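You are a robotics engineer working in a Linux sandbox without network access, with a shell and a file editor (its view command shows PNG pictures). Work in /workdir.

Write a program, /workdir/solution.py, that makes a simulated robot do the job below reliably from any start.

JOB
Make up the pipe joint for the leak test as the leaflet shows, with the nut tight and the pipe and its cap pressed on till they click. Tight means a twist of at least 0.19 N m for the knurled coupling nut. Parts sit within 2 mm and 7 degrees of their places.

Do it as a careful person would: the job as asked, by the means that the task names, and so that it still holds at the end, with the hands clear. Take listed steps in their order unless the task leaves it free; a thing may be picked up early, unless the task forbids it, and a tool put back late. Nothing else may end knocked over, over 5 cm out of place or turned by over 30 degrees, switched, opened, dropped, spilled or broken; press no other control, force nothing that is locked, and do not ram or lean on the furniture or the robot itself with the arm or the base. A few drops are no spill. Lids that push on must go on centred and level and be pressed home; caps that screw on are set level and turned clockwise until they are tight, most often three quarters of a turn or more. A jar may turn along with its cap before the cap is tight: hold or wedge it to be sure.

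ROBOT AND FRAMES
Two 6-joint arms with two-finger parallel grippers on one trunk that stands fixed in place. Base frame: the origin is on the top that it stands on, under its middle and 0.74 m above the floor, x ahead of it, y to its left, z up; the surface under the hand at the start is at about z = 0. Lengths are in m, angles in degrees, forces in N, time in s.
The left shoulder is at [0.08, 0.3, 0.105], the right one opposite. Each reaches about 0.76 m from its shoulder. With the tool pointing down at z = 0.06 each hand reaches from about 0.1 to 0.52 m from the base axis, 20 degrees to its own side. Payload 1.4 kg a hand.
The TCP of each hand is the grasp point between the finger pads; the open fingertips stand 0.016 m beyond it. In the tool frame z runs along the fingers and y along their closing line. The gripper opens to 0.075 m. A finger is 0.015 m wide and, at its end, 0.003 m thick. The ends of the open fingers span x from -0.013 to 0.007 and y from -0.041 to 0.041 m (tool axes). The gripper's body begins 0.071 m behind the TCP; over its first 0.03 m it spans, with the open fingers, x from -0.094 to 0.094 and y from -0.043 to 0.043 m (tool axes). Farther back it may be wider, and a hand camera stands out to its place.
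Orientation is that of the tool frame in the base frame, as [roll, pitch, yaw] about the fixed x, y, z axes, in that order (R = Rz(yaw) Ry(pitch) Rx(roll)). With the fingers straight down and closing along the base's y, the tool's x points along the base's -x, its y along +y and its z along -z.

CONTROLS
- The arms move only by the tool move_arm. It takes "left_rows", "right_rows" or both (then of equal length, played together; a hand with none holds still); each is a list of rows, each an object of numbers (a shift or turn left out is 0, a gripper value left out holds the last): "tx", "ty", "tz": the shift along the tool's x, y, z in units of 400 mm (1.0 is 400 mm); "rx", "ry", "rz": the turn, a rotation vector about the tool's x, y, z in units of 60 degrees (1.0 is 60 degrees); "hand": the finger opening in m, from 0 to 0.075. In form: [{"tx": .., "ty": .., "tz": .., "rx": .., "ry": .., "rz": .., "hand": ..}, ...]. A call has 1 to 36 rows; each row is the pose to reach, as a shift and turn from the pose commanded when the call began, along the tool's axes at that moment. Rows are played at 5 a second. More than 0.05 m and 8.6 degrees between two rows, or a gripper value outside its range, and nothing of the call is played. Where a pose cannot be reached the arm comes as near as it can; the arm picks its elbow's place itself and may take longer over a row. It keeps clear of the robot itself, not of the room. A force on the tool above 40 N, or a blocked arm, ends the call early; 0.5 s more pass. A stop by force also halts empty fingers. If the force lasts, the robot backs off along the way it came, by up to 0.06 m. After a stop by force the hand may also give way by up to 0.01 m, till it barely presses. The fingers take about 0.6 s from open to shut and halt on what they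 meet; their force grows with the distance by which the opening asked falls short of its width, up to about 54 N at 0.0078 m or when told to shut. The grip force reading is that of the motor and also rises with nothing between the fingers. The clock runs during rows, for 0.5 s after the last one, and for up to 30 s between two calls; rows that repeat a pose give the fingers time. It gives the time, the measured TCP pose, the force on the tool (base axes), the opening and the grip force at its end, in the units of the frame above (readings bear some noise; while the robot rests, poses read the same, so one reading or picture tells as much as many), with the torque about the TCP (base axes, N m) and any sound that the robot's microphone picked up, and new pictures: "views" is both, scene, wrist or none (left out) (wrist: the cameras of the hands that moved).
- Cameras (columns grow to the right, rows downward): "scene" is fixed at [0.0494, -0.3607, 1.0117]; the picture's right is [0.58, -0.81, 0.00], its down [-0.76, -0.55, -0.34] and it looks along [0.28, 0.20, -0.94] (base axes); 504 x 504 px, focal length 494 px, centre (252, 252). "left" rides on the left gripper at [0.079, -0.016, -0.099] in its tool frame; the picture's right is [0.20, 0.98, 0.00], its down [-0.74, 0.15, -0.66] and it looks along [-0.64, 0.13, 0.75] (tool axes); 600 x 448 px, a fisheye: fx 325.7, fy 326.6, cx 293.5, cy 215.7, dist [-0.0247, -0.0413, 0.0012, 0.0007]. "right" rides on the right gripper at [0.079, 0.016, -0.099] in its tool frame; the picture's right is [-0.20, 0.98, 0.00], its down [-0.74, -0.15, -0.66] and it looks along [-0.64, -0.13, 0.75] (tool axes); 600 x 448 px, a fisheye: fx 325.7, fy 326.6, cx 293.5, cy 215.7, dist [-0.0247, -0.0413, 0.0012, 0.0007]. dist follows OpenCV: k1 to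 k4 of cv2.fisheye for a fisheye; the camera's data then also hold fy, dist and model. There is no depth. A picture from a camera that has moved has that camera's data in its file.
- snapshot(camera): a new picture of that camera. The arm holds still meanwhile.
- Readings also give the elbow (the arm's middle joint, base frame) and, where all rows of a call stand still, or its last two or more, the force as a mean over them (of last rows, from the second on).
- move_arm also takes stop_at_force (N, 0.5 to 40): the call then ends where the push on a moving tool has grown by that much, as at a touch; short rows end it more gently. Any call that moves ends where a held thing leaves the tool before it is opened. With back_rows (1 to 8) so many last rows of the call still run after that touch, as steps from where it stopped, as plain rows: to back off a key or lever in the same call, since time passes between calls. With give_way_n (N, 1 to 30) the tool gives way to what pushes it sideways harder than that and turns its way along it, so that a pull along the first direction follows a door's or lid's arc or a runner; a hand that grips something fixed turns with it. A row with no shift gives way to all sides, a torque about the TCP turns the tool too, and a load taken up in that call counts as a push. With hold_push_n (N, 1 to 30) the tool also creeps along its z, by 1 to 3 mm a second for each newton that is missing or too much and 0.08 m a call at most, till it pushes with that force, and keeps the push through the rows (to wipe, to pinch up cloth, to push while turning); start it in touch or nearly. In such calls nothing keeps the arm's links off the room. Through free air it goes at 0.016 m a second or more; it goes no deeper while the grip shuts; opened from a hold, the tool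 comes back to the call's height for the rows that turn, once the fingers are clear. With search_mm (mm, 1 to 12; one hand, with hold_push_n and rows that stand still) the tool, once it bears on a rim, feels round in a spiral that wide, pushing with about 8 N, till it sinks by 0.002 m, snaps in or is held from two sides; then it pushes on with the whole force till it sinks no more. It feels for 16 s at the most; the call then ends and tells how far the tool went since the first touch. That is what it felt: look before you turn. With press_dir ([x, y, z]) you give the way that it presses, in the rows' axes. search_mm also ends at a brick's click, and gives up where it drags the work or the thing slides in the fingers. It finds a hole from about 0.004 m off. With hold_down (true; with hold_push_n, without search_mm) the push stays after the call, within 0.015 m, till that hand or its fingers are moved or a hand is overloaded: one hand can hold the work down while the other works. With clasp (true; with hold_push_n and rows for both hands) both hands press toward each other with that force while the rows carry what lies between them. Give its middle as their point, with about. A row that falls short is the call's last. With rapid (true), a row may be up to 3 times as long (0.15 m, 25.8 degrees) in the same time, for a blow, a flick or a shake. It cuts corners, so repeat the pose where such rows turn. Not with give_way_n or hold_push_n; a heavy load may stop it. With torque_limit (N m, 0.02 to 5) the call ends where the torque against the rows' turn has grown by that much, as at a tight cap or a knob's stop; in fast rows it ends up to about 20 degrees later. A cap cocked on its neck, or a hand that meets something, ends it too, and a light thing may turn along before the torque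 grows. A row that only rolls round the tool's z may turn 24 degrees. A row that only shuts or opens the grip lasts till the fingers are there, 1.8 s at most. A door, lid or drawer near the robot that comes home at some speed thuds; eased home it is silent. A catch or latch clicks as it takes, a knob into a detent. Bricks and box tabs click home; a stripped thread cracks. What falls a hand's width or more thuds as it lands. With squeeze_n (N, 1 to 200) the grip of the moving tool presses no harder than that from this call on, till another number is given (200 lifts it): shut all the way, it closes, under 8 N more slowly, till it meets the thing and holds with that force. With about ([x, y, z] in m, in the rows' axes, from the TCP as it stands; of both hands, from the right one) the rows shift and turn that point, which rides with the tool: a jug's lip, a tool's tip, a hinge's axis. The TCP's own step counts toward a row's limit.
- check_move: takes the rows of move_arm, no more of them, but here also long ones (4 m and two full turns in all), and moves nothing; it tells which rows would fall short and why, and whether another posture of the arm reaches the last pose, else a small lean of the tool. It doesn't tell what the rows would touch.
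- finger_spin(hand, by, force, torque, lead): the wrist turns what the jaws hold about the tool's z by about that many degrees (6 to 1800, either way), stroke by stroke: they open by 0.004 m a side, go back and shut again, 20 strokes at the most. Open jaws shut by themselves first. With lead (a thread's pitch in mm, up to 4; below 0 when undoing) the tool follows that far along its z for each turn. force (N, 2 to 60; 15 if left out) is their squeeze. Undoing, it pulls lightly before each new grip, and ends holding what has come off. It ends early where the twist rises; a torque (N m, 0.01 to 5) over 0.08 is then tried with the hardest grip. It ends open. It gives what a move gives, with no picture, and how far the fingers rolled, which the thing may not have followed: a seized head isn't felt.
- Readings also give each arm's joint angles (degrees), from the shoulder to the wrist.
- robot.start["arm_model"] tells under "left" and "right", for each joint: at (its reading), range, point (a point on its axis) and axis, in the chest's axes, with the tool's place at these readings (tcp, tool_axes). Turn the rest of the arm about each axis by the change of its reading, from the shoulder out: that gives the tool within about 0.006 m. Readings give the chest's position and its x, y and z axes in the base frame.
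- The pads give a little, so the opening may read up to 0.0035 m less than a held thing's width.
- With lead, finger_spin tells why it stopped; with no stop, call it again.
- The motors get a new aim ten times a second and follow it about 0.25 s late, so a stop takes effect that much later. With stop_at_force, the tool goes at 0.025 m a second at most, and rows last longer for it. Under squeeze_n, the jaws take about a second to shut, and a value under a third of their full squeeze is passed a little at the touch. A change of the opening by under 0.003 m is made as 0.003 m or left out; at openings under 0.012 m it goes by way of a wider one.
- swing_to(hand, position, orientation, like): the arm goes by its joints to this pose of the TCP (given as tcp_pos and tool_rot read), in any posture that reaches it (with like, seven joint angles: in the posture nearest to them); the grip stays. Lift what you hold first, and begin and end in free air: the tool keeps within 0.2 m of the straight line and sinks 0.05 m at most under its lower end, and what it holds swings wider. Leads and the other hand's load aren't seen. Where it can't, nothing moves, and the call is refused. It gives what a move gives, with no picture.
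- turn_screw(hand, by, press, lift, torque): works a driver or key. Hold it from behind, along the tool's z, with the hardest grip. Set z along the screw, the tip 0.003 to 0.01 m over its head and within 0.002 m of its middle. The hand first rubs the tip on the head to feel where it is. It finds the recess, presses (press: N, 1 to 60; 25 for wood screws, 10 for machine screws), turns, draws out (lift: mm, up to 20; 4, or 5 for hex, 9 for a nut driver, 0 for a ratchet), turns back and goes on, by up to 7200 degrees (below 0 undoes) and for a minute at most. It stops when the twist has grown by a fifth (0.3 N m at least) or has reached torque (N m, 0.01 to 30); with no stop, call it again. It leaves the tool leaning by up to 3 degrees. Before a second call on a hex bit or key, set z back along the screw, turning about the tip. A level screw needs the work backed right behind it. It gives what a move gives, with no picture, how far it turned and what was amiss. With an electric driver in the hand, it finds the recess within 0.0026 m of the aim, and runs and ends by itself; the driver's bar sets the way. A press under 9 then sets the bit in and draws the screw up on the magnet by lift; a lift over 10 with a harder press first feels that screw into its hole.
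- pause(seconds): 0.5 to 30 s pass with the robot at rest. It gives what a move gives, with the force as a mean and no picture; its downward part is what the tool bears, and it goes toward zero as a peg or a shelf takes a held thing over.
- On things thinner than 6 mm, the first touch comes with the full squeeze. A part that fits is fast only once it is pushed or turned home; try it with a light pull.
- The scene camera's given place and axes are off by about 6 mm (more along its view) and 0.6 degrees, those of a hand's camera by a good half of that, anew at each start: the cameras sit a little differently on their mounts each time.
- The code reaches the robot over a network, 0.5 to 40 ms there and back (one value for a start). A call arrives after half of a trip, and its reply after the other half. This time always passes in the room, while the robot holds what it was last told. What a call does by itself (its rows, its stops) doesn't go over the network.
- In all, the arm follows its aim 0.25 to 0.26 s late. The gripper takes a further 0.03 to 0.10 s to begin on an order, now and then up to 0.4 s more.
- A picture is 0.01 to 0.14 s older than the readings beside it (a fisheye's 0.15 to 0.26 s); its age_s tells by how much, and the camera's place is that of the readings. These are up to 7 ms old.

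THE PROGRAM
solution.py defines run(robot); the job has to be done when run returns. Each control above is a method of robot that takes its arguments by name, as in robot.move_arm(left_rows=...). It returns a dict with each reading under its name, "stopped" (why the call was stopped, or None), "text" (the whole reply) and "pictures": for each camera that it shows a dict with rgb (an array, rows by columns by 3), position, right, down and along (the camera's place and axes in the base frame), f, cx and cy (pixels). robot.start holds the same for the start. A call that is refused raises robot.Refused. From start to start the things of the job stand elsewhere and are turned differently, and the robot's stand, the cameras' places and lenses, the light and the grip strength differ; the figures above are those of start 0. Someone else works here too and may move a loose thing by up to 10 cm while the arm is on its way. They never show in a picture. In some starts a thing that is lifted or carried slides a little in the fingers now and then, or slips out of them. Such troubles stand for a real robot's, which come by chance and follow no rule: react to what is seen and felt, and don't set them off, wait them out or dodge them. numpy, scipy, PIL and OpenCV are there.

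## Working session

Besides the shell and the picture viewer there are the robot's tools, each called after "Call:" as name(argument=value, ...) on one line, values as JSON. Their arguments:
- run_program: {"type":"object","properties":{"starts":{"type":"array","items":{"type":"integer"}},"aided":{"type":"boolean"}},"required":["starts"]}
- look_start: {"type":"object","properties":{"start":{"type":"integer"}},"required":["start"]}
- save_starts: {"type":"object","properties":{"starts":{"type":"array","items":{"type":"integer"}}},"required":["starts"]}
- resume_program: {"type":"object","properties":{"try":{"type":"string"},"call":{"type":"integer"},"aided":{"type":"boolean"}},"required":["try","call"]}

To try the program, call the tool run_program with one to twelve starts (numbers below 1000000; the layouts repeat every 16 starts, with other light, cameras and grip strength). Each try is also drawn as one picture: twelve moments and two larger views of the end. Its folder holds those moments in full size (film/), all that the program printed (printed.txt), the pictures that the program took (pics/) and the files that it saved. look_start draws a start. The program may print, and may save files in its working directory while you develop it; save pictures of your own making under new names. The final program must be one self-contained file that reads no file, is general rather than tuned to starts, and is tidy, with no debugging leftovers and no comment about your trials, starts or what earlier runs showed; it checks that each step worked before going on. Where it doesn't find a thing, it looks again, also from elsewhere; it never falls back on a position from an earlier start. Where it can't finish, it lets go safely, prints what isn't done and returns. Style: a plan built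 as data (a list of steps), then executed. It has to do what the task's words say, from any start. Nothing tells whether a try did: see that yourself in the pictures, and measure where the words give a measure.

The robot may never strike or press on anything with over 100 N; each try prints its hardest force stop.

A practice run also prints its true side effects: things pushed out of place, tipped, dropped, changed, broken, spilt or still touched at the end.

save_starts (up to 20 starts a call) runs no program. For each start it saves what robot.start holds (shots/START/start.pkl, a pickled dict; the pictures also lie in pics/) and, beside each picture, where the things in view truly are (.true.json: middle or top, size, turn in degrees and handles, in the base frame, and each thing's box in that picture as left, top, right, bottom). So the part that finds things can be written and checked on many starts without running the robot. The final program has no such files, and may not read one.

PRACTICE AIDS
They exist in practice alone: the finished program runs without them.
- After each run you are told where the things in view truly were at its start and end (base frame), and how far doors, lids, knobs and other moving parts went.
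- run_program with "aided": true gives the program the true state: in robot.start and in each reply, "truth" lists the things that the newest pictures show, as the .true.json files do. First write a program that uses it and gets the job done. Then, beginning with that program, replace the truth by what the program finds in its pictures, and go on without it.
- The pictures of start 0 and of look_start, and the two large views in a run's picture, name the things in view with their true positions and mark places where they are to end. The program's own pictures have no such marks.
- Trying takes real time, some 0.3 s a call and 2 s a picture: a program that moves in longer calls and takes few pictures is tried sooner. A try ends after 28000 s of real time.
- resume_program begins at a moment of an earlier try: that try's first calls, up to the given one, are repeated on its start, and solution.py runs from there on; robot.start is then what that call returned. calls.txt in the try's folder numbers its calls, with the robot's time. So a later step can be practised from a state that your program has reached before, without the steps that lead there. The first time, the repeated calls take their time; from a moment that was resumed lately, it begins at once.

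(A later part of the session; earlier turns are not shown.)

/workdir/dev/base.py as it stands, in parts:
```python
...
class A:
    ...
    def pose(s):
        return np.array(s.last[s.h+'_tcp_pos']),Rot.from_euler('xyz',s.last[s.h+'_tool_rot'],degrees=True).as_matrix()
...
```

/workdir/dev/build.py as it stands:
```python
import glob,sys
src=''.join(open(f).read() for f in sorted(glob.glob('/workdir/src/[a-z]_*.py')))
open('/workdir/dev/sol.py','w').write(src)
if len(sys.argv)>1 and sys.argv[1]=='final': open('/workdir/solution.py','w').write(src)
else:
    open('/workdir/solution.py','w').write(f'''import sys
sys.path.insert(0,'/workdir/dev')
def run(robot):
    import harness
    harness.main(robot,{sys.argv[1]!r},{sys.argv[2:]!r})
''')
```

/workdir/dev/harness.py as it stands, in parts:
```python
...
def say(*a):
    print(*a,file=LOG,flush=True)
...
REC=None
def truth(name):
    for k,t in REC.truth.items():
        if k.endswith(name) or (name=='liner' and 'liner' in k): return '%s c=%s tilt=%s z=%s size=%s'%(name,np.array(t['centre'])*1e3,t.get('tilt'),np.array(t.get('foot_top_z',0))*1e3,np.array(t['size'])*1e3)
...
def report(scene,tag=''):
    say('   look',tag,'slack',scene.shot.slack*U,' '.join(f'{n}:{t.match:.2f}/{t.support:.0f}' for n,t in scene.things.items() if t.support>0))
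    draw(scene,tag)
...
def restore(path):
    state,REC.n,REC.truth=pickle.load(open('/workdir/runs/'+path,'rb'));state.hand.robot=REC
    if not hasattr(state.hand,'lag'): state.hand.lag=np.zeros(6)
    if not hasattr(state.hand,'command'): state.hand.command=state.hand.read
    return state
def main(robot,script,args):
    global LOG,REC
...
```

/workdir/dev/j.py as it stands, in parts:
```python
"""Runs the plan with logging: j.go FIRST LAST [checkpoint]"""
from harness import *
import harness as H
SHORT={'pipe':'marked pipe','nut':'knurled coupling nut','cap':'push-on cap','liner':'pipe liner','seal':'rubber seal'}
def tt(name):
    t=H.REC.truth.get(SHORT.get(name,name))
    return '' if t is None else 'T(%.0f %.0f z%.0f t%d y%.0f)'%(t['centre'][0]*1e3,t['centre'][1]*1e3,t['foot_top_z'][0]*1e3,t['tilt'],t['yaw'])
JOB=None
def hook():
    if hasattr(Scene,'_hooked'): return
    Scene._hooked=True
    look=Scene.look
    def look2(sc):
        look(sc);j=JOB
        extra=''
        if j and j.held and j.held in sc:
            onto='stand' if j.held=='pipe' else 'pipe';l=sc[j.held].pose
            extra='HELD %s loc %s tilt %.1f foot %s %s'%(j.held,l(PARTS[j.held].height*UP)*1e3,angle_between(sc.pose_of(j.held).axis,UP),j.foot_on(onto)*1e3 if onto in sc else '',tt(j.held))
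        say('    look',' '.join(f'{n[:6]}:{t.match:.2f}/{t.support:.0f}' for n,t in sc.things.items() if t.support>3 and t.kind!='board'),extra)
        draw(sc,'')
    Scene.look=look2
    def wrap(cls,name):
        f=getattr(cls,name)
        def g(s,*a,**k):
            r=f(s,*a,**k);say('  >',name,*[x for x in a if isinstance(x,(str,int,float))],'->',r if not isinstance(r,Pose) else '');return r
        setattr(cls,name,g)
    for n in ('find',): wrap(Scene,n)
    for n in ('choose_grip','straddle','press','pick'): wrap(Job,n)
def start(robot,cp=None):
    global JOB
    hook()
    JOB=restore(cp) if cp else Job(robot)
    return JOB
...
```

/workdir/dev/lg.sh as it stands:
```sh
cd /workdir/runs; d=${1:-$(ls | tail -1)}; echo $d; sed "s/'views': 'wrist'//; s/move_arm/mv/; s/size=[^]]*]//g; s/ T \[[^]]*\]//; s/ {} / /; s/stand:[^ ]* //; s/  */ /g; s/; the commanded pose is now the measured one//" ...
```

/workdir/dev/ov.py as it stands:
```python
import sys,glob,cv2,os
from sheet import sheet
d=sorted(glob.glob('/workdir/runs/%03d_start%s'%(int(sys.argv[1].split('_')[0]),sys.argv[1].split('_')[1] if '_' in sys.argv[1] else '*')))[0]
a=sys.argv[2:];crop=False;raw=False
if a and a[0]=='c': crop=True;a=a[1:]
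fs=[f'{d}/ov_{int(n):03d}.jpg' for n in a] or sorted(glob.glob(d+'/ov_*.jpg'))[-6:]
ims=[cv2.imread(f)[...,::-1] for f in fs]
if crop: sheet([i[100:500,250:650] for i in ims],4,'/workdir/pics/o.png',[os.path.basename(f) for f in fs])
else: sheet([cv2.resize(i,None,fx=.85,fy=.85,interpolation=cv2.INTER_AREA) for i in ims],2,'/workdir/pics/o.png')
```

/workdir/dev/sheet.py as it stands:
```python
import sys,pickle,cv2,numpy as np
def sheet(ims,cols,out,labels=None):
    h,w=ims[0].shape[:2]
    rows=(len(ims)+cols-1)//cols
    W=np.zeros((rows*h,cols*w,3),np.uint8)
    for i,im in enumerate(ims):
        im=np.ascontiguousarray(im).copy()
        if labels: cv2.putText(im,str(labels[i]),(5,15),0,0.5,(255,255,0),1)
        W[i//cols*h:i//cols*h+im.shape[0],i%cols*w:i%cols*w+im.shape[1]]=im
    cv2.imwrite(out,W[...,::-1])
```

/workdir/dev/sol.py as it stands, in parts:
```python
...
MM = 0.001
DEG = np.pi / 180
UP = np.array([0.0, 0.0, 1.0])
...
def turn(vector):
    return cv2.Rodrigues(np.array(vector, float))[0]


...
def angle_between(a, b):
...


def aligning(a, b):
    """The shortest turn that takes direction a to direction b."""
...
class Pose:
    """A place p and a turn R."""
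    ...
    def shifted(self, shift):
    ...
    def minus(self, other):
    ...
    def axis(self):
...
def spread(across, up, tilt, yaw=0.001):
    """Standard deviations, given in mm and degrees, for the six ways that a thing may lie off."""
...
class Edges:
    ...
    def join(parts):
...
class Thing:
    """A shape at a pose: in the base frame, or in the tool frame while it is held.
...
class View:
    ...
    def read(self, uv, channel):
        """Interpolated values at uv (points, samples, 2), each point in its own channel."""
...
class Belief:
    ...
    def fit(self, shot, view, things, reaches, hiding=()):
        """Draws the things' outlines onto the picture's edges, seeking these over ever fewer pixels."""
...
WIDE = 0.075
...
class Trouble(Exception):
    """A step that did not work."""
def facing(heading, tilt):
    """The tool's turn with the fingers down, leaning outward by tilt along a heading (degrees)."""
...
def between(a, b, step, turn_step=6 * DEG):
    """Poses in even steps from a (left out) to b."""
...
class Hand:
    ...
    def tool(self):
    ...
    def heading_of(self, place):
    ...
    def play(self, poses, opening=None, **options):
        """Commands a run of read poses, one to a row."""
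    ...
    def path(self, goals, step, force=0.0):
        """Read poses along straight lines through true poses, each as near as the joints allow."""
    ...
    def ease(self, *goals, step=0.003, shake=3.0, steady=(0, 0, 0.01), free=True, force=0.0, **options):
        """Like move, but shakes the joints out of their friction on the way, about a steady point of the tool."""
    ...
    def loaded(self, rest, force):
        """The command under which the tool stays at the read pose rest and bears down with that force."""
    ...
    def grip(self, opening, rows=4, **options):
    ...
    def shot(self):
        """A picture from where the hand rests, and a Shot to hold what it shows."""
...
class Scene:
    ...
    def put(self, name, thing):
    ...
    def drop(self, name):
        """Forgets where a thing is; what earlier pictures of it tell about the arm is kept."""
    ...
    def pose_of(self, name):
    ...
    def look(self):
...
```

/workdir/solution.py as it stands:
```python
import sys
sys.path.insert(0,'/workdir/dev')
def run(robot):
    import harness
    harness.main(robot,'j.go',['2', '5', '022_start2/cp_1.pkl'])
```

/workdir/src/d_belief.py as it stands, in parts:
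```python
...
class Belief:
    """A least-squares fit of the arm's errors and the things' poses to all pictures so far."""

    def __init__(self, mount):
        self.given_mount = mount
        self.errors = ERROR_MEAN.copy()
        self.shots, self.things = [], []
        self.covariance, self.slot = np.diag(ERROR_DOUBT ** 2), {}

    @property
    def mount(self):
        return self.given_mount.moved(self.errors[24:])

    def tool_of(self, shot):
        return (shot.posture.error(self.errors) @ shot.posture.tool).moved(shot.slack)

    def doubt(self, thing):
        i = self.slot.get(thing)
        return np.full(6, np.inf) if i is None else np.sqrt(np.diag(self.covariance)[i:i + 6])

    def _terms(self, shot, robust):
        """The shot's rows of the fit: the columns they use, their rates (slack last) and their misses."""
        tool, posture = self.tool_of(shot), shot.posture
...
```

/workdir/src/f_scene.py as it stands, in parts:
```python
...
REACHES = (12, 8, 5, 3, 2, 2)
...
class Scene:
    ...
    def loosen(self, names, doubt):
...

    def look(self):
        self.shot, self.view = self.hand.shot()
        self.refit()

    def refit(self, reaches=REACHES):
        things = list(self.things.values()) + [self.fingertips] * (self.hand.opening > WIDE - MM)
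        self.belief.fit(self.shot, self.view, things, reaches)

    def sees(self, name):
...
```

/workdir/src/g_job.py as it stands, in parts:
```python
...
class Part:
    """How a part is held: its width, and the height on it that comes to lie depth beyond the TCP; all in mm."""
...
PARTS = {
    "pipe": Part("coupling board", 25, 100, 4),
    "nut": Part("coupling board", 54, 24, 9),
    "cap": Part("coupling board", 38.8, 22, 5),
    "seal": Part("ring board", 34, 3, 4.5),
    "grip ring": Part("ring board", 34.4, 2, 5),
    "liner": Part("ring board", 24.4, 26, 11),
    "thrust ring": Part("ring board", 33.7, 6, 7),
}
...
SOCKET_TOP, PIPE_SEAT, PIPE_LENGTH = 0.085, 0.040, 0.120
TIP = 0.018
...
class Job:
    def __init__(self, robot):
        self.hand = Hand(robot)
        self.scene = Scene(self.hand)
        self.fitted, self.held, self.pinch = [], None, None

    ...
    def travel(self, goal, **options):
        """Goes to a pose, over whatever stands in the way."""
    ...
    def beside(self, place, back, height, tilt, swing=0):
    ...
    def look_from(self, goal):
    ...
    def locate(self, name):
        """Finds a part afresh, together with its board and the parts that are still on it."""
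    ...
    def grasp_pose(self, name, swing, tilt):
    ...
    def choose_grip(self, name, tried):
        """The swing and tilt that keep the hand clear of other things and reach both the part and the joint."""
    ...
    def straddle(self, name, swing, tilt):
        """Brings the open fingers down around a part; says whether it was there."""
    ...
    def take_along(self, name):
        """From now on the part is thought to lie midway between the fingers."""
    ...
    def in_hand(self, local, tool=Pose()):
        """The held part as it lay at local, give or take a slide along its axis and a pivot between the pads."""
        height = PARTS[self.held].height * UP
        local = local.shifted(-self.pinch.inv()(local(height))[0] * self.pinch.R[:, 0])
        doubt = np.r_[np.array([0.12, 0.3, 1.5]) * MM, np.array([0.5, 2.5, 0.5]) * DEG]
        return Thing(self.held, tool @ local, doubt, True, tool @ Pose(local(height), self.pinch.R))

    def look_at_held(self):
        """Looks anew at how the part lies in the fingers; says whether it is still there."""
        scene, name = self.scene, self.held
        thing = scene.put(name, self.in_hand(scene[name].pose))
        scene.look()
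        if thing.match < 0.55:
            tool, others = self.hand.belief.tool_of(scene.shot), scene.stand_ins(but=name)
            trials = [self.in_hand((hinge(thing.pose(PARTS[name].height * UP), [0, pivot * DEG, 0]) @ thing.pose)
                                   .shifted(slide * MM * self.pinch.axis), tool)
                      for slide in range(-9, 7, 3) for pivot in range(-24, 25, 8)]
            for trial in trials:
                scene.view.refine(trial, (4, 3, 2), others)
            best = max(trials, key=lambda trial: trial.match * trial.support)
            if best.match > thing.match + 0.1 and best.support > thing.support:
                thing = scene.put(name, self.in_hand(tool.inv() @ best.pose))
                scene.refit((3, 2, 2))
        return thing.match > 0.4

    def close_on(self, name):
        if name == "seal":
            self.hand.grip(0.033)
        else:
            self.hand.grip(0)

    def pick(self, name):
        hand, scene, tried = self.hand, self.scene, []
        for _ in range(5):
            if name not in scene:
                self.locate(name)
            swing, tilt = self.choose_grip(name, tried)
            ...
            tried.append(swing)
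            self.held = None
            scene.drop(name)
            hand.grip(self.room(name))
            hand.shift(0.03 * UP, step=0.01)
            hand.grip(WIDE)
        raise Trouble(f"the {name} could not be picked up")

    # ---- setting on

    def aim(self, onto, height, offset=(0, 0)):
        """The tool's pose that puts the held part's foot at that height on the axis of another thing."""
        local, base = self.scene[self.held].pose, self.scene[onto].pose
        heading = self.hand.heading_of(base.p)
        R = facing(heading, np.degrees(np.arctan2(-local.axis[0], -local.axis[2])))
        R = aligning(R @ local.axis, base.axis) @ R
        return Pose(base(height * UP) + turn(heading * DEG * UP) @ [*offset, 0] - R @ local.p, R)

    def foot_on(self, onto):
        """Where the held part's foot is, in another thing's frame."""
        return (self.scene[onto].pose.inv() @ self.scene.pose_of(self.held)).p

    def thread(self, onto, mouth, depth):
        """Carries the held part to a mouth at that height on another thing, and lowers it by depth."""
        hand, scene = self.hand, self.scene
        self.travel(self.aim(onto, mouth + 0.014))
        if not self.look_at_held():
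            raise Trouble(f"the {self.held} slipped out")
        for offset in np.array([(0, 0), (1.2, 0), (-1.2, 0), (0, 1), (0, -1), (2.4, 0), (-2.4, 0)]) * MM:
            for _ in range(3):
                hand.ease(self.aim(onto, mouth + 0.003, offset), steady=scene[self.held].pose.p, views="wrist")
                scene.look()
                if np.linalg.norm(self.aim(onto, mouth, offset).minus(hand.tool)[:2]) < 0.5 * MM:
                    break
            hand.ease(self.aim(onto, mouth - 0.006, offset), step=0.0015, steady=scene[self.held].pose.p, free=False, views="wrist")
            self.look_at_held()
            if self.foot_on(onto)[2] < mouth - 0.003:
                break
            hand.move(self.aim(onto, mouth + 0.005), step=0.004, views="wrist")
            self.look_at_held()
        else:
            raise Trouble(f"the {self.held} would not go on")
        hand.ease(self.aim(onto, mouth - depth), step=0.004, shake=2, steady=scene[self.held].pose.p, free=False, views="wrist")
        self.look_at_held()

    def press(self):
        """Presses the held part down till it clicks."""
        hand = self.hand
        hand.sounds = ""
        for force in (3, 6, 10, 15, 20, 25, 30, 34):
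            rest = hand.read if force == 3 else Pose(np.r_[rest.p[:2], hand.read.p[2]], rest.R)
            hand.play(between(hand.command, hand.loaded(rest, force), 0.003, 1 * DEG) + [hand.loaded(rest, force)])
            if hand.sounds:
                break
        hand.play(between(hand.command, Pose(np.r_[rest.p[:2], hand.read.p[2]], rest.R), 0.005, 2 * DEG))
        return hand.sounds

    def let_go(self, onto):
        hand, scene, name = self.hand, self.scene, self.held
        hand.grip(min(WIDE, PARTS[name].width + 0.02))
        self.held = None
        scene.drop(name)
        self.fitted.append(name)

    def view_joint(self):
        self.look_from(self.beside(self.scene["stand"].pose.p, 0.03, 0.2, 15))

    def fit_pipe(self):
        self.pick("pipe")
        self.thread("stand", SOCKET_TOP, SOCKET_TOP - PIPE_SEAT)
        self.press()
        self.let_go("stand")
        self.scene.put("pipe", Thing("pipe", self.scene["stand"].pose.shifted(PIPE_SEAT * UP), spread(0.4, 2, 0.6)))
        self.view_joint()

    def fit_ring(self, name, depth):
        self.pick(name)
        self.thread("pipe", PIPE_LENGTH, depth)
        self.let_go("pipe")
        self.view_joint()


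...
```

```bash
cd /workdir; python - <<'E'
s=open('src/g_job.py').read()
i=s.index("    # ---- setting on")
head=s[:i]
head=head.replace('"thrust ring": Part("ring board", 33.7, 6, 7)','"thrust ring": Part("ring board", 33.7, 6, 14)')
head=head.replace('''    def close_on(self, name):
        if name == "seal":
            self.hand.grip(0.033)
        else:
            self.hand.grip(0)
''','''    def close_on(self, name):
        """Grips a part hard; the soft seal just so far that it does not clamp the peg inside it."""
        hand = self.hand
        if name != "seal":
            return hand.grip(0)
        if self.seal_pinch is None:
            hand.grip(0.031)
            self.seal_pinch, hand.command = hand.opening + 0.4 * MM, hand.read
            hand.grip(0.0375)
        hand.grip(self.seal_pinch)
''').replace("self.fitted, self.held, self.pinch = [], None, None","self.fitted, self.held, self.pinch, self.seal_pinch = [], None, None, None")
open('src/g_job.py','w').write(head.rstrip()+"\n")
open('src/h_joint.py','w').write('''
    # ---- setting on

    def aim(self, onto, height, offset=(0, 0)):
        """The tool's pose that puts the held part's foot at that height on the axis of another thing."""
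        local, base = self.scene[self.held].pose, self.scene[onto].pose
        heading = self.hand.heading_of(base.p)
        R = facing(heading, np.degrees(np.arctan2(-local.axis[0], -local.axis[2])))
        R = aligning(R @ local.axis, base.axis) @ R
        return Pose(base(height * UP) + turn(heading * DEG * UP) @ [*offset, 0] - R @ local.p, R)

    def offset_on(self, onto, point):
        """Where a point is against another thing: outward from the arm's base, to the left, and up its axis."""
        base = self.scene[onto].pose
        height = (point - base.p) @ base.axis
        return turn(-self.hand.heading_of(base.p) * DEG * UP) @ (point - base(height * UP)) + height * UP

    def foot_on(self, onto):
        return self.offset_on(onto, self.scene.pose_of(self.held).p)

    def bring(self, onto, height, offset=(0, 0), **options):
        """Eases the held part's foot to a place on another thing, and returns where it has got to."""
        self.hand.ease(self.aim(onto, height, offset), steady=self.scene[self.held].pose.p, views="wrist", **options)
        self.check_held()
        return self.foot_on(onto)

    def check_held(self):
        if not self.look_at_held():
            raise Trouble(f"the {self.held} slipped out")

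    def hover(self, onto, height, offset=(0, 0), within=0.45 * MM):
        for _ in range(4):
            if np.linalg.norm(self.bring(onto, height, offset)[:2] - offset) < within:
                break

    def carry(self, onto, height):
        self.travel(self.aim(onto, height))
        self.check_held()

    def thread(self, onto, mouth, force=0.0):
        """Feels the held part into a mouth at that height on another thing."""
        for offset in PECKS:
            self.hover(onto, mouth + 0.003, offset)
            if self.bring(onto, mouth - 0.006, offset, step=0.0015, free=False, force=force)[2] < mouth - 0.003:
                return
        raise Trouble(f"the {self.held} would not go on")

    def slide(self, onto, floor, force=0.0, most=24):
        """Pushes the held part down to that height, with as much force as it takes; says whether it got there."""
        height = self.foot_on(onto)[2]
        while height > floor + MM and force <= most:
            goal = max(floor, height - 0.016)
            height, before = self.bring(onto, goal, shake=2.5, free=False, force=force)[2], height
            force = force + 4 if before - height < (before - goal) / 2 else max(0.0, min(force + 2, self.hand.force[2]))
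        self.bring(onto, height, shake=2, free=False)
        return height <= floor + MM

    def press(self):
        """Presses the held part down till it clicks."""
        hand = self.hand
        hand.sounds = ""
        for force in (3, 6, 10, 15, 20, 25, 30, 34):
            rest = hand.read if force == 3 else Pose(np.r_[rest.p[:2], hand.read.p[2]], rest.R)
            hand.play(between(hand.command, hand.loaded(rest, force), 0.003, 1 * DEG) + [hand.loaded(rest, force)])
            if hand.sounds:
                break
        hand.play(between(hand.command, Pose(np.r_[rest.p[:2], hand.read.p[2]], rest.R), 0.005, 2 * DEG))
        return hand.sounds

    def let_go(self):
        name, self.held = self.held, None
        self.hand.grip(min(WIDE, PARTS[name].width + 0.012))
        self.scene.drop(name)

    def view_joint(self):
        self.look_from(self.beside(self.scene["stand"].pose.p, 0.03, 0.2, 15))

    # ---- the steps

    def fit_pipe(self):
        self.pick("pipe")
        self.carry("stand", SOCKET_TOP + 0.014)
        self.thread("stand", SOCKET_TOP)
        self.bring("stand", PIPE_SEAT, step=0.004, shake=2, free=False)
        self.press()
        self.let_go()
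        self.fitted.append("pipe")
        self.scene.put("pipe", Thing("pipe", self.scene["stand"].pose.shifted(PIPE_SEAT * UP), spread(0.4, 2, 0.6)))
        self.view_joint()

    def seal_on_rim(self):
        """How far off the pipe's axis the seal lies on its rim; None if it is not there."""
        scene = self.scene
        seal = scene.put("seal", Thing("seal", scene["pipe"].pose.shifted(RIM_SEAT * UP), spread(2, 0.4, 5)))
        scene.look()
        if seal.match > 0.45 and angle_between(seal.pose.axis, UP) < 10:
            return self.offset_on("pipe", seal.pose(PARTS["seal"].height * UP))[:2]

    def lay_seal(self):
        self.pick("seal")
        self.carry("pipe", PIPE_LENGTH + 0.014)
        for _ in range(4):
            self.hover("pipe", PIPE_LENGTH + 0.002, within=0.4 * MM)
            self.bring("pipe", RIM_SEAT - 0.3 * MM, step=0.0015, shake=2, free=False)
            self.let_go()
            offset = self.seal_on_rim()
            if offset is None:
                raise Trouble("the seal did not stay on the pipe")
            if np.linalg.norm(offset) < 1.2 * MM:
                break
            self.close_on("seal")
            self.take_along("seal")
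        self.fitted.append("seal")
        self.view_joint()
        self.seal_on_rim()

    def fit_thrust_ring(self):
        scene = self.scene
        offset = self.offset_on("pipe", scene["seal"].pose(PARTS["seal"].height * UP))[:2]
        self.pick("thrust ring")
        self.carry("pipe", PIPE_LENGTH + 0.02)
        scene.drop("seal")
        for force in (22, 26, 30, 32):
            self.hover("pipe", PIPE_LENGTH + 0.007, offset)
            self.bring("pipe", PIPE_LENGTH + 0.004, offset, step=0.0015, shake=2, free=False)
            height = self.bring("pipe", PIPE_LENGTH + 0.002, offset / 2, shake=2.5, free=False, force=force)[2]
            if height < PIPE_LENGTH + 0.001:
                break
        if height > PIPE_LENGTH - 0.003:
            self.thread("pipe", PIPE_LENGTH, 14)
        self.slide("pipe", SOCKET_TOP - PIPE_SEAT, 10)
        self.let_go()
        self.fitted.append("thrust ring")

    def fit_ring(self, name, floor):
        self.pick(name)
        self.carry("pipe", PIPE_LENGTH + 0.014)
        self.thread("pipe", PIPE_LENGTH)
        self.slide("pipe", floor)
        self.let_go()
        self.fitted.append(name)
        self.view_joint()


RIM_SEAT = 0.1187
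PECKS = np.array([(0, 0), (0.9, 0), (-0.9, 0), (0, 0.8), (0, -0.8), (1.8, 0), (-1.8, 0), (0.9, 0.8), (-0.9, -0.8),
                  (0.9, -0.8), (-0.9, 0.8)]) * MM
PLAN = [
    ("find the stand", Job.find_stand, ()),
    ("press the pipe into the socket", Job.fit_pipe, ()),
    ("lay the seal on the pipe", Job.lay_seal, ()),
    ("push the seal down with the thrust ring", Job.fit_thrust_ring, ()),
    ("put the grip ring over the pipe", Job.fit_ring, ("grip ring", 0.05)),
    ("put the nut over the pipe", Job.fit_ring, ("nut", 0.04)),
]
''')
s=open('dev/harness.py').read()
s=s.replace("    return state\ndef main","    if not hasattr(state,'seal_pinch'): state.seal_pinch=None\n    return state\ndef main")
open('dev/harness.py','w').write(s)
s=open('dev/j.py').read()
s=s.replace("('choose_grip','straddle','press','pick')","('choose_grip','straddle','press','pick','slide','thread')")
s=s.replace("    for n in ('find',)","""    f0=Job.seal_on_rim
    def sor(s):
        r=f0(s);say('  > seal_on_rim',None if r is None else r*1e3,tt('seal'));return r
    Job.seal_on_rim=sor
    for n in ('find',)""")
open('dev/j.py','w').write(s)
E
python dev/build.py j.go 2 3 022_start2/cp_1.pkl; python -c "
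import sys;sys.path.insert(0,'dev');import sol"
```

```text
(no output)
```

Call:
resume_program(try="022_start2", call=26, aided=true)

```text
start 2: the program ran to its end; ended at 265 s after 61 calls; force stops 0; side effects: cf stand is still touched; cf thrust is still touched; picture: runs/029_start2/film.png
truly, at the start (base frame, m): fitting stand middle [0.38, -0.2, 0.043], turned -90.0 degrees; rubber seal middle [0.35, 0.04, 0.023], turned -90.0 degrees; thrust ring middle [0.35, 0.12, 0.022], turned -90.0 degrees; grip ring middle [0.44, 0.04, 0.023], turned -90.0 degrees; pipe liner middle [0.402, 0.117, 0.022], turned -114.0 degrees; marked pipe middle [0.449, -0.509, 0.068], turned -89.0 degrees; knurled coupling nut middle [0.358, -0.436, 0.029], turned -89.0 degrees; push-on cap middle [0.37, -0.517, 0.031], turned 31.0 degrees; coupling board middle [0.399, -0.47, 0.014], turned -89.0 degrees; ring board middle [0.395, 0.08, 0.012], turned -90.0 degrees
truly, at the end (base frame, m): fitting stand middle [0.38, -0.2, 0.043], turned -90.0 degrees; rubber seal middle [0.367, -0.2, 0.082], turned -150.0 degrees; thrust ring middle [0.366, -0.2, 0.09], turned -114.0 degrees; grip ring middle [0.44, 0.04, 0.023], turned -90.0 degrees; pipe liner middle [0.402, 0.117, 0.022], turned -114.0 degrees; marked pipe middle [0.367, -0.2, 0.1], turned -43.0 degrees; knurled coupling nut middle [0.358, -0.436, 0.029], turned -89.0 degrees; push-on cap middle [0.37, -0.516, 0.031], turned 31.0 degrees; ring board middle [0.394, 0.08, 0.012], turned -90.0 degrees; pipe joint leaflet middle [0.626, -0.212, 0.133], turned -91.0 degrees; coupling board middle [0.399, -0.47, 0.014], turned -89.0 degrees
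checkpoint 2 56
TROUBLE 3 the thrust ring slipped out
```

```bash
cd /workdir; bash dev/lg.sh | cut -c1-230 | sed -n '1,400p' | sed 's/nut:[^ ]* //; s/grip r:[^ ]* //; s/liner:[^ ]* //; s/cap:[^ ]* //'
```

```text
029_start2
===== 2 lay the seal on the pipe
#27 mv 9 t 70.0 [0.2583, -0.0582, 0.1983] F [-1.3, -0.8, -1.1] o 0.0451 0.1 
 look pipe:1.00/63 
 > find ring board -> True
 > find seal -> True
 > find grip ring -> False
 > find liner -> True
 > find thrust ring -> False
#28 mv 6 t 73.5 [0.2459, -0.0034, 0.1802] F [-0.6, -1.6, -0.9] o 0.0451 0.2 
 look seal:1.00/84 
 > find grip ring -> True
 > find thrust ring -> True
 > choose_grip seal -> (0, 15)
#29 mv 9 t 76.9 [0.3503, 0.0397, 0.0725] F [-1.7, -2.0, -0.9] o 0.0451 0.1 
 look seal:0.85/117 thrust:0.79/50 
#30 mv 11 hand 0.0480 t 79.9 [0.3522, 0.0384, 0.0522] F [0.3, -0.4, -0.1] o 0.0479 0.0 
 look seal:0.81/128 thrust:0.85/34 
#31 mv 14 t 83.5 [0.3503, 0.0382, 0.0299] F [0.7, 0.7, 0.4] o 0.0479 0.1 
 look seal:0.81/139 
 > straddle seal 0 15 -> True
#32 mv 4 hand 0.0310 t 85.3 [0.3507, 0.0379, 0.0298] F [0.2, -0.3, 0.0] o 0.0325 7.8 
#33 mv 4 hand 0.0375 t 86.8 [0.3507, 0.0379, 0.0298] F [-0.2, 0.5, -0.8] o 0.0376 0.1 
#34 mv 4 hand 0.0329 t 88.3 [0.3507, 0.0379, 0.0298] F [0.1, -0.3, 1.1] o 0.033 2.2 
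#35 mv 17 t 92.2 [0.3506, 0.0369, 0.0542] F [-0.4, -0.3, 1.1] o 0.0325 0.1 
 look thrust:0.75/56 seal:0.04/6 HELD seal loc [0.52 0. 6.6 ] tilt 0.1 foot [ 57.34 232.92 4.45] T(349 39 z20 t0 y-87)
#36 mv 4 hand 0.0480 t 94.9 [0.3506, 0.0371, 0.0553] F [-1.4, -2.1, -0.5] o 0.0474 0.2 
#37 mv 4 t 96.2 [0.3503, 0.0367, 0.0822] F [-0.7, -0.7, -0.6] o 0.0474 0.0 
#38 mv 4 hand 0.0750 t 97.7 [0.3512, 0.0373, 0.0855] F [-1.3, -1.6, -0.9] o 0.0745 0.1 
#39 mv 9 t 100.1 [0.2579, -0.0564, 0.1968] F [1.3, 0.4, 0.6] o 0.0745 0.1 
 look pipe:1.00/53 
 > find ring board -> True
 > find seal -> True
 > find grip ring -> True
 > find liner -> True
 > find thrust ring -> True
#40 mv 5 t 103.8 [0.2445, -0.0031, 0.1809] F [-1.6, -2.2, -2.5] o 0.0745 0.1 
 look seal:1.00/86 thrust:0.55/48 
 > choose_grip seal -> (30, 15)
#41 mv 9 t 106.5 [0.3512, 0.0386, 0.0738] F [-2.2, -2.1, -0.6] o 0.0745 0.0 
 look seal:0.85/119 thrust:0.21/30 
#42 mv 11 hand 0.0480 t 109.5 [0.3508, 0.0373, 0.0518] F [0.4, 1.3, 0.1] o 0.0474 0.0 
 look seal:0.85/135 thrust:0.60/61 
#43 mv 14 t 113.2 [0.3495, 0.037, 0.0301] F [-4.1, -4.2, -1.1] o 0.0474 0.0 
 look seal:0.77/126 thrust:0.64/65 
#44 mv 9 t 115.8 [0.35, 0.0378, 0.0294] F [0.0, 1.7, -0.5] o 0.0474 0.0 
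 look seal:0.78/130 thrust:0.62/64 
 > straddle seal 30 15 -> True
#45 mv 4 hand 0.0329 t 117.6 [0.35, 0.038, 0.0296] F [-1.5, -0.6, 0.1] o 0.0326 1.0 
#46 mv 17 t 121.5 [0.3508, 0.038, 0.0562] F [-0.6, -1.3, -0.9] o 0.0326 0.7 
 look thrust:0.68/44 seal:0.71/122 HELD seal loc [ 0.69 -0.12 6.58] tilt 1.2 foot [ 57.17 233.14 6.27] T(350 39 z47 t0 y-87)
 > pick seal -> None
#47 mv 14 t 125.2 [0.3664, -0.1998, 0.1803] F [1.7, 0.1, 1.0] o 0.0326 0.4 
 look pipe:0.92/114 thrust:0.57/12 seal:0.60/102 HELD seal loc [ 0.72 -0.12 6.49] tilt 0.2 foot [ -0.38 2.14 133.46] T(366 -198 z174 t0 y-148)
#48 mv 12 t 128.6 [0.3686, -0.2012, 0.1688] F [0.3, 0.0, -1.2] o 0.0326 1.1 
 look pipe:0.90/108 seal:0.62/105 HELD seal loc [ 0.69 -0.02 6.49] tilt 0.2 foot [ 1.61 -0.15 122.12] T(368 -200 z163 t0 y-149)
#49 mv 9 t 131.2 [0.3662, -0.2013, 0.1693] F [-0.9, -0.6, -0.2] o 0.0326 1.4 
 look pipe:0.91/107 seal:0.62/105 HELD seal loc [ 0.7 -0.11 6.47] tilt 0.2 foot [ -1.01 -0.09 122.51] T(366 -200 z163 t0 y-149)
#50 mv 9 t 133.9 [0.3667, -0.2005, 0.1687] F [0.0, -0.9, 0.5] o 0.0326 0.7 
 look pipe:0.80/91 seal:0.63/107 HELD seal loc [ 0.69 -0.05 6.46] tilt 0.3 foot [ -0.1 1.05 121.96] T(367 -199 z162 t0 y-148)
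#51 mv 9 t 136.6 [0.3659, -0.2014, 0.1689] F [-1.5, -0.6, -1.6] o 0.0326 0.8 
 look pipe:0.84/101 seal:0.62/107 HELD seal loc [ 0.7 -0.09 6.5 ] tilt 0.2 foot [ -1.08 -0.33 122.06] T(366 -201 z163 t0 y-149)
#52 mv 11 t 139.7 [0.3676, -0.2005, 0.1655] F [0.3, -0.3, -0.2] o 0.0326 0.4 
 look pipe:0.86/102 seal:0.66/112 HELD seal loc [ 0.68 -0.01 6.41] tilt 0.7 foot [ 0.61 0.11 118.83] T(367 -200 z159 t1 y-149)
#53 mv 4 hand 0.0460 t 141.6 [0.3677, -0.2006, 0.1655] F [0.3, -0.5, 0.5] o 0.0456 0.0 
#54 snapshot {'camera': 'right'} t None None F None T None o None None taken
 look pipe:0.89/114 seal:0.91/146 
 > seal_on_rim [-0.34 0.17] T(367 -200 z157 t2 y-149)
#55 mv 5 t 143.4 [0.3397, -0.2097, 0.197] F [-0.7, -0.1, -0.8] o 0.0456 0.0 
 look pipe:0.87/93 thrust:0.60/32 seal:0.92/123 
#56 snapshot {'camera': 'right'} t None None F None T None o None None taken
 look pipe:0.88/93 thrust:0.64/34 seal:0.93/125 
 > seal_on_rim [-0.05 0.43] T(367 -200 z157 t2 y-149)
 pipeT(367 -200 z40 t0 y-43) sealT(367 -200 z157 t2 y-149)
== checkpoint 2 call 56
===== 3 push the seal down with the thrust ring
 > choose_grip thrust ring -> (-15, 15)
#57 mv 16 t 148.1 [0.35, 0.1164, 0.0833] F [-0.8, -0.9, 0.6] o 0.0456 0.0 
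 look thrust:0.73/133 
#58 mv 11 hand 0.0477 t 151.1 [0.3485, 0.1164, 0.0648] F [0.1, -0.1, 0.5] o 0.0486 0.1 
 look thrust:0.65/126 
#59 mv 15 t 155.0 [0.3473, 0.1155, 0.0373] F [-1.8, -1.5, -0.2] o 0.0486 0.0 
 look thrust:0.50/107 
#60 mv 9 t 157.6 [0.3477, 0.115, 0.0378] F [-1.1, -0.4, -0.8] o 0.0486 0.1 
 look thrust:0.50/109 
#61 mv 9 t 160.2 [0.3491, 0.1163, 0.0382] F [-0.3, -1.3, 1.0] o 0.0486 0.1 
 look thrust:0.49/106 
 > straddle thrust ring -15 15 -> True
#62 mv 4 hand 0.0000 t 162.0 [0.3483, 0.1166, 0.0388] F [-0.9, -2.6, -0.5] o 0.0321 53.4 
#63 mv 18 t 166.1 [0.3475, 0.1156, 0.0629] F [-1.8, -1.5, -0.3] o 0.0321 54.5 
 look thrust:0.68/147 HELD thrust ring loc [ 0.65 -0.15 15.17] tilt 0.4 foot [ 81.08 309.81 -0.24] T(348 120 z40 t0 y-90)
 > pick thrust ring -> None
#64 mv 16 t 170.2 [0.3676, -0.1991, 0.1987] F [1.2, 0.8, 0.4] o 0.0321 54.4 
 look pipe:0.94/100 seal:0.85/93 thrust:0.59/128 HELD thrust ring loc [ 0.64 -0.24 15.16] tilt 0.8 foot [ 2.75 2.2 141.02] T(369 -197 z181 t1 y-113)
#65 mv 13 t 173.7 [0.3662, -0.2016, 0.1852] F [-0.9, -0.6, -1.5] o 0.0321 53.9 
 look pipe:0.83/87 thrust:0.48/104 HELD thrust ring loc [ 0.56 -0.31 14.92] tilt 1.3 foot [ 0.99 -0.93 127.83] T(368 -200 z168 t0 y-113)
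#66 mv 9 t 177.1 [0.364, -0.1999, 0.1847] F [1.9, -0.2, 0.7] o 0.0321 53.7 
 look pipe:0.94/92 thrust:0.50/109 HELD thrust ring loc [ 0.89 -0.36 15.87] tilt 3.9 foot [ -0.21 0.75 126.51] T(366 -199 z167 t1 y-113)
#67 mv 10 t 180.4 [0.3655, -0.1994, 0.1833] F [-0.2, 0.3, 0.4] o 0.0321 54.2 
 look pipe:0.92/95 thrust:0.46/100 HELD thrust ring loc [ 0.95 -0.24 16.11] tilt 1.9 foot [ 0.55 1.69 124.57] T(366 -198 z165 t3 y-113)
#68 mv 22 t 186.2 [0.3661, -0.1998, 0.1781] F [1.2, 0.6, 19.2] o 0.0321 54.3 
 look pipe:0.79/82 thrust:0.44/96 HELD thrust ring loc [ 0.73 -0.15 15.52] tilt 3.7 foot [ 0.39 2.07 121.21] T(367 -198 z160 t5 y-112)
#69 mv 23 t 192.2 [0.3651, -0.2012, 0.1832] F [-1.1, -0.7, -1.1] o 0.0321 53.9 
 look pipe:0.85/88 thrust:0.50/109 HELD thrust ring loc [ 1.08 -0.24 16.34] tilt 3.9 foot [ 0.12 -0.08 124.34] T(366 -200 z165 t2 y-113)
#70 mv 10 t 195.6 [0.3661, -0.2003, 0.1864] F [-1.7, -1.0, -1.0] o 0.0321 54.6 
 look pipe:0.86/91 thrust:0.45/99 HELD thrust ring loc [ 0.94 -0.44 16.06] tilt 1.3 foot [ 0.12 1.15 127.63] T(366 -199 z167 t5 y-113)
#71 mv 9 t 198.8 [0.3659, -0.2011, 0.1857] F [-0.1, -0.9, 0.6] o 0.0321 53.9 
 look pipe:0.91/92 thrust:0.51/112 HELD thrust ring loc [ 1.02 -0.25 16.29] tilt 1.0 foot [ 0.16 -0.46 126.72] T(366 -200 z167 t4 y-113)
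#72 mv 9 t 202.1 [0.366, -0.2, 0.186] F [-0.1, -0.3, -0.2] o 0.0321 54.5 
 look pipe:0.86/91 thrust:0.45/98 HELD thrust ring loc [ 1.07 -0.5 16.42] tilt 1.5 foot [ 0.75 0.76 126.74] T(367 -199 z167 t4 y-113)
#73 mv 10 t 205.6 [0.3652, -0.1999, 0.1838] F [-1.3, -0.7, -0.6] o 0.0321 54.0 
 look pipe:0.96/98 thrust:0.46/101 HELD thrust ring loc [ 1.07 -0.32 16.45] tilt 1.1 foot [ -0.33 1.26 124.56] T(366 -199 z164 t6 y-113)
#74 mv 25 t 212.0 [0.3671, -0.2005, 0.175] F [-1.4, 0.5, 20.5] o 0.0321 54.1 
 look pipe:0.79/85 thrust:0.46/93 HELD thrust ring loc [ 0.73 -0.21 15.51] tilt 3.6 foot [ 0.84 0.79 118.42] T(367 -199 z157 t5 y-113)
#75 mv 24 t 218.1 [0.3649, -0.2017, 0.1792] F [-1.5, -0.6, -1.1] o 0.0321 54.4 
 look pipe:0.78/83 thrust:0.48/104 HELD thrust ring loc [ 0.69 -0.2 15.31] tilt 0.7 foot [ -0.92 -0.52 121.1 ] T(366 -201 z161 t2 y-114)
#76 mv 9 t 221.3 [0.3659, -0.2015, 0.1817] F [2.0, 0.8, 0.8] o 0.0321 53.8 
 look pipe:0.87/89 thrust:0.50/109 HELD thrust ring loc [ 0.63 -0.24 15.13] tilt 0.7 foot [ -0.04 0.47 123.45] T(367 -199 z164 t1 y-114)
#77 mv 9 t 224.6 [0.3654, -0.2024, 0.1805] F [-1.2, 0.0, -0.8] o 0.0321 53.9 
 look pipe:0.76/80 thrust:0.49/107 HELD thrust ring loc [ 0.63 -0.3 15.14] tilt 0.5 foot [ -0.45 -0.9 122.29] T(366 -201 z163 t1 y-114)
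#78 mv 9 t 227.8 [0.3652, -0.2014, 0.1809] F [-1.3, -0.3, -1.3] o 0.0321 53.8 
 look pipe:0.80/84 thrust:0.47/103 HELD thrust ring loc [ 0.57 -0.27 14.95] tilt 0.8 foot [ -0.4 0.17 123.02] T(366 -200 z164 t1 y-114)
#79 mv 34 t 236.0 [0.365, -0.2013, 0.1673] F [0.7, 0.0, 11.1] o 0.0321 53.8 
 look pipe:0.74/87 thrust:0.55/106 HELD thrust ring loc [ 0.75 -0.27 15.42] tilt 0.9 foot [ -0.05 -0.32 110.18] T(366 -200 z151 t1 y-114)
 > thread pipe 0.12 14 -> None
#80 mv 13 t 240.0 [0.3652, -0.2008, 0.154] F [-0.6, -1.0, 9.2] o 0.0321 54.2 
 look pipe:0.82/91 thrust:0.48/67 HELD thrust ring loc [ 0.81 -0.31 15.61] tilt 0.9 foot [-0. -0.04 96.45] T(367 -200 z137 t1 y-114)
#81 mv 13 t 244.1 [0.3649, -0.2016, 0.1414] F [0.6, 0.4, 11.7] o 0.0321 53.4 
 look pipe:0.79/86 thrust:0.52/74 HELD thrust ring loc [ 0.83 -0.33 15.68] tilt 0.7 foot [-0.1 -0.28 83.65] T(367 -200 z125 t1 y-114)
#82 mv 14 t 248.3 [0.3651, -0.2017, 0.1261] F [-0.2, 0.5, 10.1] o 0.0321 54.3 
 look pipe:0.73/72 thrust:0.53/75 HELD thrust ring loc [ 0.81 -0.31 15.63] tilt 0.7 foot [-0.06 -0.36 68.59] T(366 -200 z109 t1 y-114)
#83 mv 13 t 252.3 [0.3651, -0.2015, 0.1126] F [-0.5, -0.7, 9.1] o 0.0321 54.0 
 look pipe:0.65/63 thrust:0.46/65 HELD thrust ring loc [ 0.79 -0.51 15.57] tilt 2.1 foot [ 0.21 -0.24 55.03] T(366 -200 z96 t1 y-114)
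#84 mv 11 t 255.9 [0.3652, -0.2009, 0.1064] F [-1.2, -0.6, 10.4] o 0.0321 54.1 
 look pipe:0.60/33 thrust:0.49/69 HELD thrust ring loc [ 0.69 -0.23 15.42] tilt 0.8 foot [ 0.09 -0.16 48.79] T(367 -200 z90 t1 y-114)
#85 mv 9 t 259.0 [0.3656, -0.2015, 0.1034] F [-1.8, 0.6, 10.4] o 0.0321 54.0 
 look pipe:0.50/24 thrust:0.57/68 HELD thrust ring loc [ 0.65 -0.24 15.23] tilt 0.5 foot [ 1.56 -0.36 46.59] T(367 -200 z87 t2 y-114)
#86 mv 9 t 261.6 [0.3651, -0.2009, 0.1032] F [0.3, -1.1, 9.5] o 0.0321 54.1 
 look pipe:0.53/24 thrust:0.57/70 HELD thrust ring loc [ 0.64 -0.23 15.18] tilt 0.7 foot [ 1.32 -0.13 46.54] T(366 -200 z86 t1 y-114)
#87 mv 11 t 264.7 [0.3649, -0.2005, 0.1003] F [-0.5, -1.2, 11.8] o 0.032 54.2 
 look pipe:0.60/25 thrust:0.39/48 HELD thrust ring loc [ 0.66 -0.16 15.26] tilt 0.2 foot [ 1.27 -0.26 43.71] T(366 -200 z84 t1 y-114)
TROUBLE the thrust ring slipped out
```

```bash
cd /workdir/dev; python ov.py 29 c 31 35 61 63 65 66 72 87
```

```text
(no output)
```

View /workdir/pics/o.png

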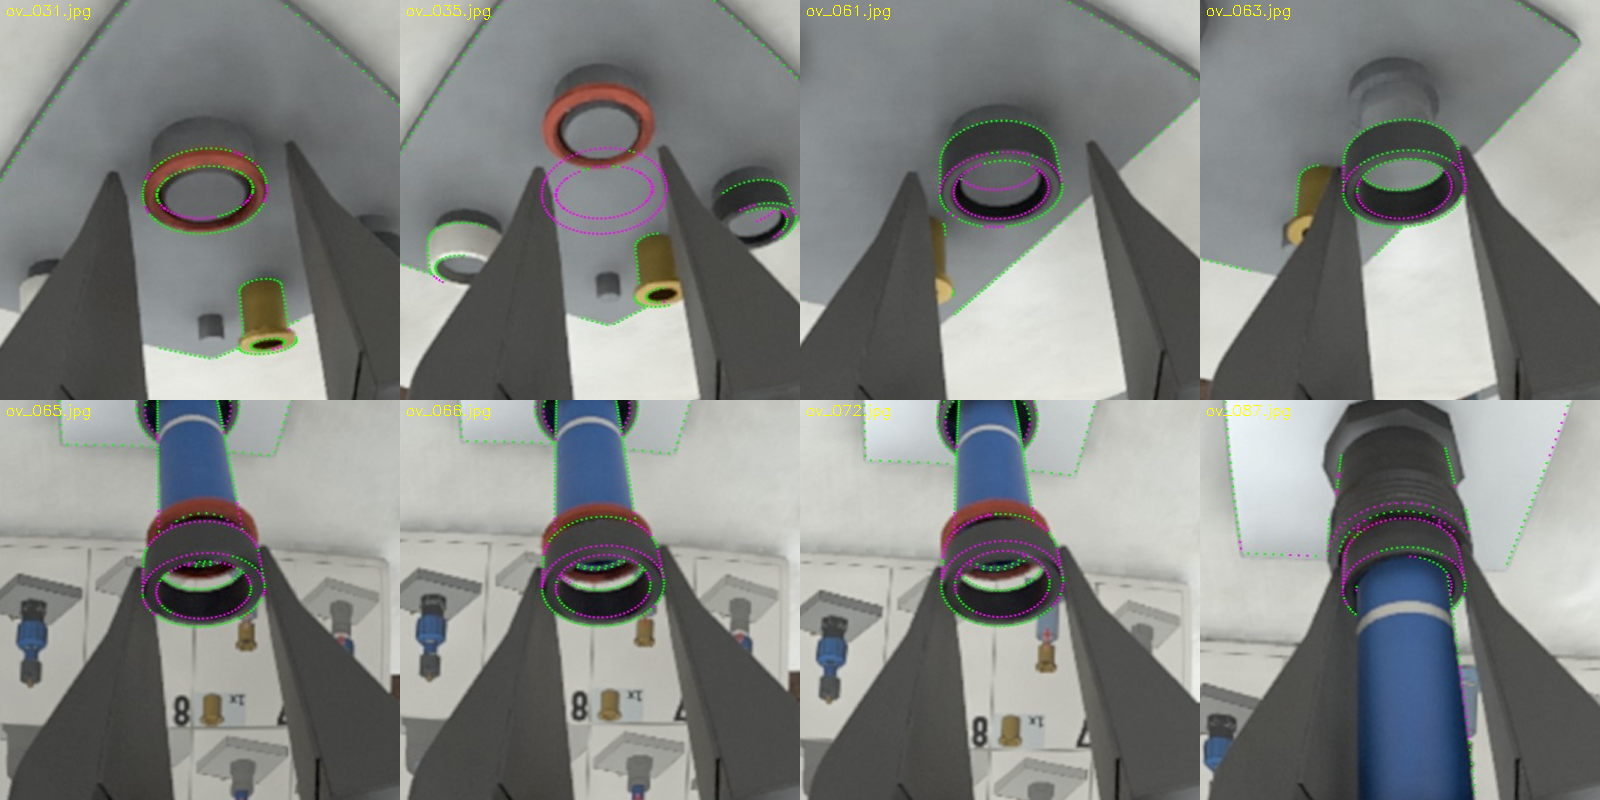

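```bash
cd /workdir; python - <<'E'
import re
s=open('src/f_scene.py').read()
s=s.replace('''    def look(self):
        self.shot, self.view = self.hand.shot()
        self.refit()

    def refit(self, reaches=REACHES):
        things = list(self.things.values()) + [self.fingertips] * (self.hand.opening > WIDE - MM)
        self.belief.fit(self.shot, self.view, things, reaches)
''','''    def look(self, held=False):
        """Takes a picture and fits the things to it; a held thing only if asked to."""
        self.shot, self.view = self.hand.shot()
        self.refit(REACHES, held)

    def refit(self, reaches, held=False):
        things = [thing for thing in self.things.values() if held or not thing.held]
        hiding = [thing for thing in self.things.values() if thing not in things]
        self.belief.fit(self.shot, self.view, things + [self.fingertips] * (self.hand.opening > WIDE - MM), reaches, hiding)
''')
open('src/f_scene.py','w').write(s)
s=open('src/g_job.py').read()
s=s.replace('''        scene.look()
        if thing.match < 0.55:''','''        scene.look(held=True)
        if thing.match < 0.55:''').replace("scene.refit((3, 2, 2))","scene.refit((3, 2, 2), held=True)")
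s=s.replace("        return thing.match > 0.4\n","        return thing.match > 0.4 if name == \"seal\" else self.hand.opening > PARTS[name].width - 0.006\n")
s=s.replace("np.array([0.5, 2.5, 0.5]) * DEG","np.array([0.5, 1.5, 0.5]) * DEG")
open('src/g_job.py','w').write(s)
s=open('src/h_joint.py').read()
s=s.replace('''    def aim(self, onto''','''    @property
    def steered(self):
        """In the tool frame: the foot of the held part, or else the point between the fingertips."""
        return self.scene[self.held].pose if self.held else Pose(TIP * UP, facing(0, 15).T)

    def aim(self, onto''')
s=s.replace("local, base = self.scene[self.held].pose, self.scene[onto].pose","local, base = self.steered, self.scene[onto].pose")
s=s.replace("return self.offset_on(onto, self.scene.pose_of(self.held).p)","return self.offset_on(onto, self.hand.tool(self.steered.p))")
s=s.replace('''steady=self.scene[self.held].pose.p, views="wrist", **options)
        self.check_held()
''','''steady=self.steered.p, views="wrist", **options)
        self.scene.look()
''')
s=s.replace(", shake=2, free=False",", free=False")
s=s.replace('''        self.let_go()
        self.fitted.append("thrust ring")
''','''        self.let_go()
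        self.fitted.append("thrust ring")
        self.tamp(SOCKET_TOP - PIPE_SEAT + 0.012, SOCKET_TOP - PIPE_SEAT - 0.003)

    def tamp(self, top, floor):
        """Pushes what lies around the pipe down with the fingertips, from its top to that height."""
        self.hover("pipe", top + 0.005, within=0.8 * MM)
        self.hand.grip(0.0275)
        self.slide("pipe", floor, 8, 20)
        self.hand.grip(0.05)
''')
open('src/h_joint.py','w').write(s)
s=open('dev/j.py').read()
s=s.replace("def look2(sc):\n        look(sc);j=JOB","def look2(sc,*a,**k):\n        look(sc,*a,**k);j=JOB")
s=s.replace("        say('    look',","        elif j and 'pipe' in j.fitted and np.linalg.norm(j.foot_on('pipe')[:2])<0.01: extra='TIPS %s'%(j.foot_on('pipe')*1e3)+' '.join(n[:4]+tt(n) for n in j.fitted[1:])\n        say('    look',")
s=s.replace("if t.support>3 and t.kind!='board'","if t.support>3 and t.kind!='board' and (not (j and j.held) or n in (j.held,'pipe') or j.held=='pipe' and n=='stand')")
open('dev/j.py','w').write(s)
open('dev/x5.py','w').write('''from harness import *
import harness as H, j
def pinch(robot,cp):
    job=j.start(robot,cp);hand,sc=job.hand,job.scene
    job.locate('seal');swing,tilt=job.choose_grip('seal',[])
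    job.straddle('seal',swing,tilt)
    hand.grip(0.031);h=hand.opening;hand.command=hand.read;hand.grip(0.038)
    for rep in range(2):
      for d,style in [(d,s) for s in ('plain','shake') for d in (1.0,0.6,0.3,0,-0.5)]+[(2,'sq'),(5,'sq')]:
        for _ in range(2):
            hand.ease(job.grasp_pose('seal',swing,tilt),views='wrist');sc.look()
            miss=hand.tool.R.T@job.grasp_pose('seal',swing,tilt).minus(hand.tool)[:3]*1e3
            if np.abs(miss).max()<0.6: break
        base=hand.command
        if style=='sq': hand.grip(0,rows=8,squeeze_n=d)
        else: hand.grip(h+d*MM,rows=6)
        o=hand.opening
        if style=='shake': hand.ease(hand.tool.shifted(0.009*UP),step=0.002,shake=2,views='wrist')
        else: hand.play(between(base,base.shifted(0.011*UP),0.002)+[base.shifted(0.011*UP)],views='wrist')
        t=H.REC.truth['rubber seal'];shot,v=hand.shot();cv2.imwrite('ov_%03d.jpg'%H.REC.n,cv2.resize(v.rgb[...,::-1],None,fx=1.5,fy=1.5))
        say('RES',H.REC.n,style,d,'h',h,'o',o,hand.opening,'miss',miss,'rise',hand.read.minus(base)[:3]*1e3,j.tt('seal'),t['size'])
        hand.play(between(hand.command,base.shifted(-0.001*UP),0.003)+[base]*2)
        hand.grip(0.040,squeeze_n=200,views='wrist');sc.loosen(['seal'],spread(1,.5,1));sc.look()
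        t=H.REC.truth['rubber seal']
        if t['tilt']>3 or t['foot_top_z'][0]>0.0215 or t['foot_top_z'][0]<0.018: say('RES off',j.tt('seal'));return
''')
E
python dev/build.py x5.pinch 022_start2/cp_1.pkl
```

```text
(no output)
```

Call:
resume_program(try="022_start2", call=26, aided=true)

```text
start 2: the program ran to its end; ended at 411 s after 148 calls; force stops 0; side effects: none; picture: runs/030_start2/film.png
truly, at the start (base frame, m): fitting stand middle [0.38, -0.2, 0.043], turned -90.0 degrees; rubber seal middle [0.35, 0.04, 0.023], turned -90.0 degrees; thrust ring middle [0.35, 0.12, 0.022], turned -90.0 degrees; grip ring middle [0.44, 0.04, 0.023], turned -90.0 degrees; pipe liner middle [0.402, 0.117, 0.022], turned -114.0 degrees; marked pipe middle [0.449, -0.509, 0.068], turned -89.0 degrees; knurled coupling nut middle [0.358, -0.436, 0.029], turned -89.0 degrees; push-on cap middle [0.37, -0.517, 0.031], turned 31.0 degrees; coupling board middle [0.399, -0.47, 0.014], turned -89.0 degrees; ring board middle [0.395, 0.08, 0.012], turned -90.0 degrees
truly, at the end (base frame, m): fitting stand middle [0.38, -0.2, 0.043], turned -90.0 degrees; rubber seal middle [0.345, 0.045, 0.023], turned -84.0 degrees; thrust ring middle [0.347, 0.123, 0.022], turned -92.0 degrees; grip ring middle [0.435, 0.04, 0.023], turned -91.0 degrees; pipe liner middle [0.399, 0.118, 0.022], turned -116.0 degrees; marked pipe middle [0.367, -0.2, 0.1], turned -43.0 degrees; knurled coupling nut middle [0.358, -0.436, 0.029], turned -89.0 degrees; push-on cap middle [0.37, -0.516, 0.031], turned 31.0 degrees; ring board middle [0.39, 0.082, 0.012], turned -92.0 degrees; pipe joint leaflet middle [0.626, -0.212, 0.133], turned -91.0 degrees
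```

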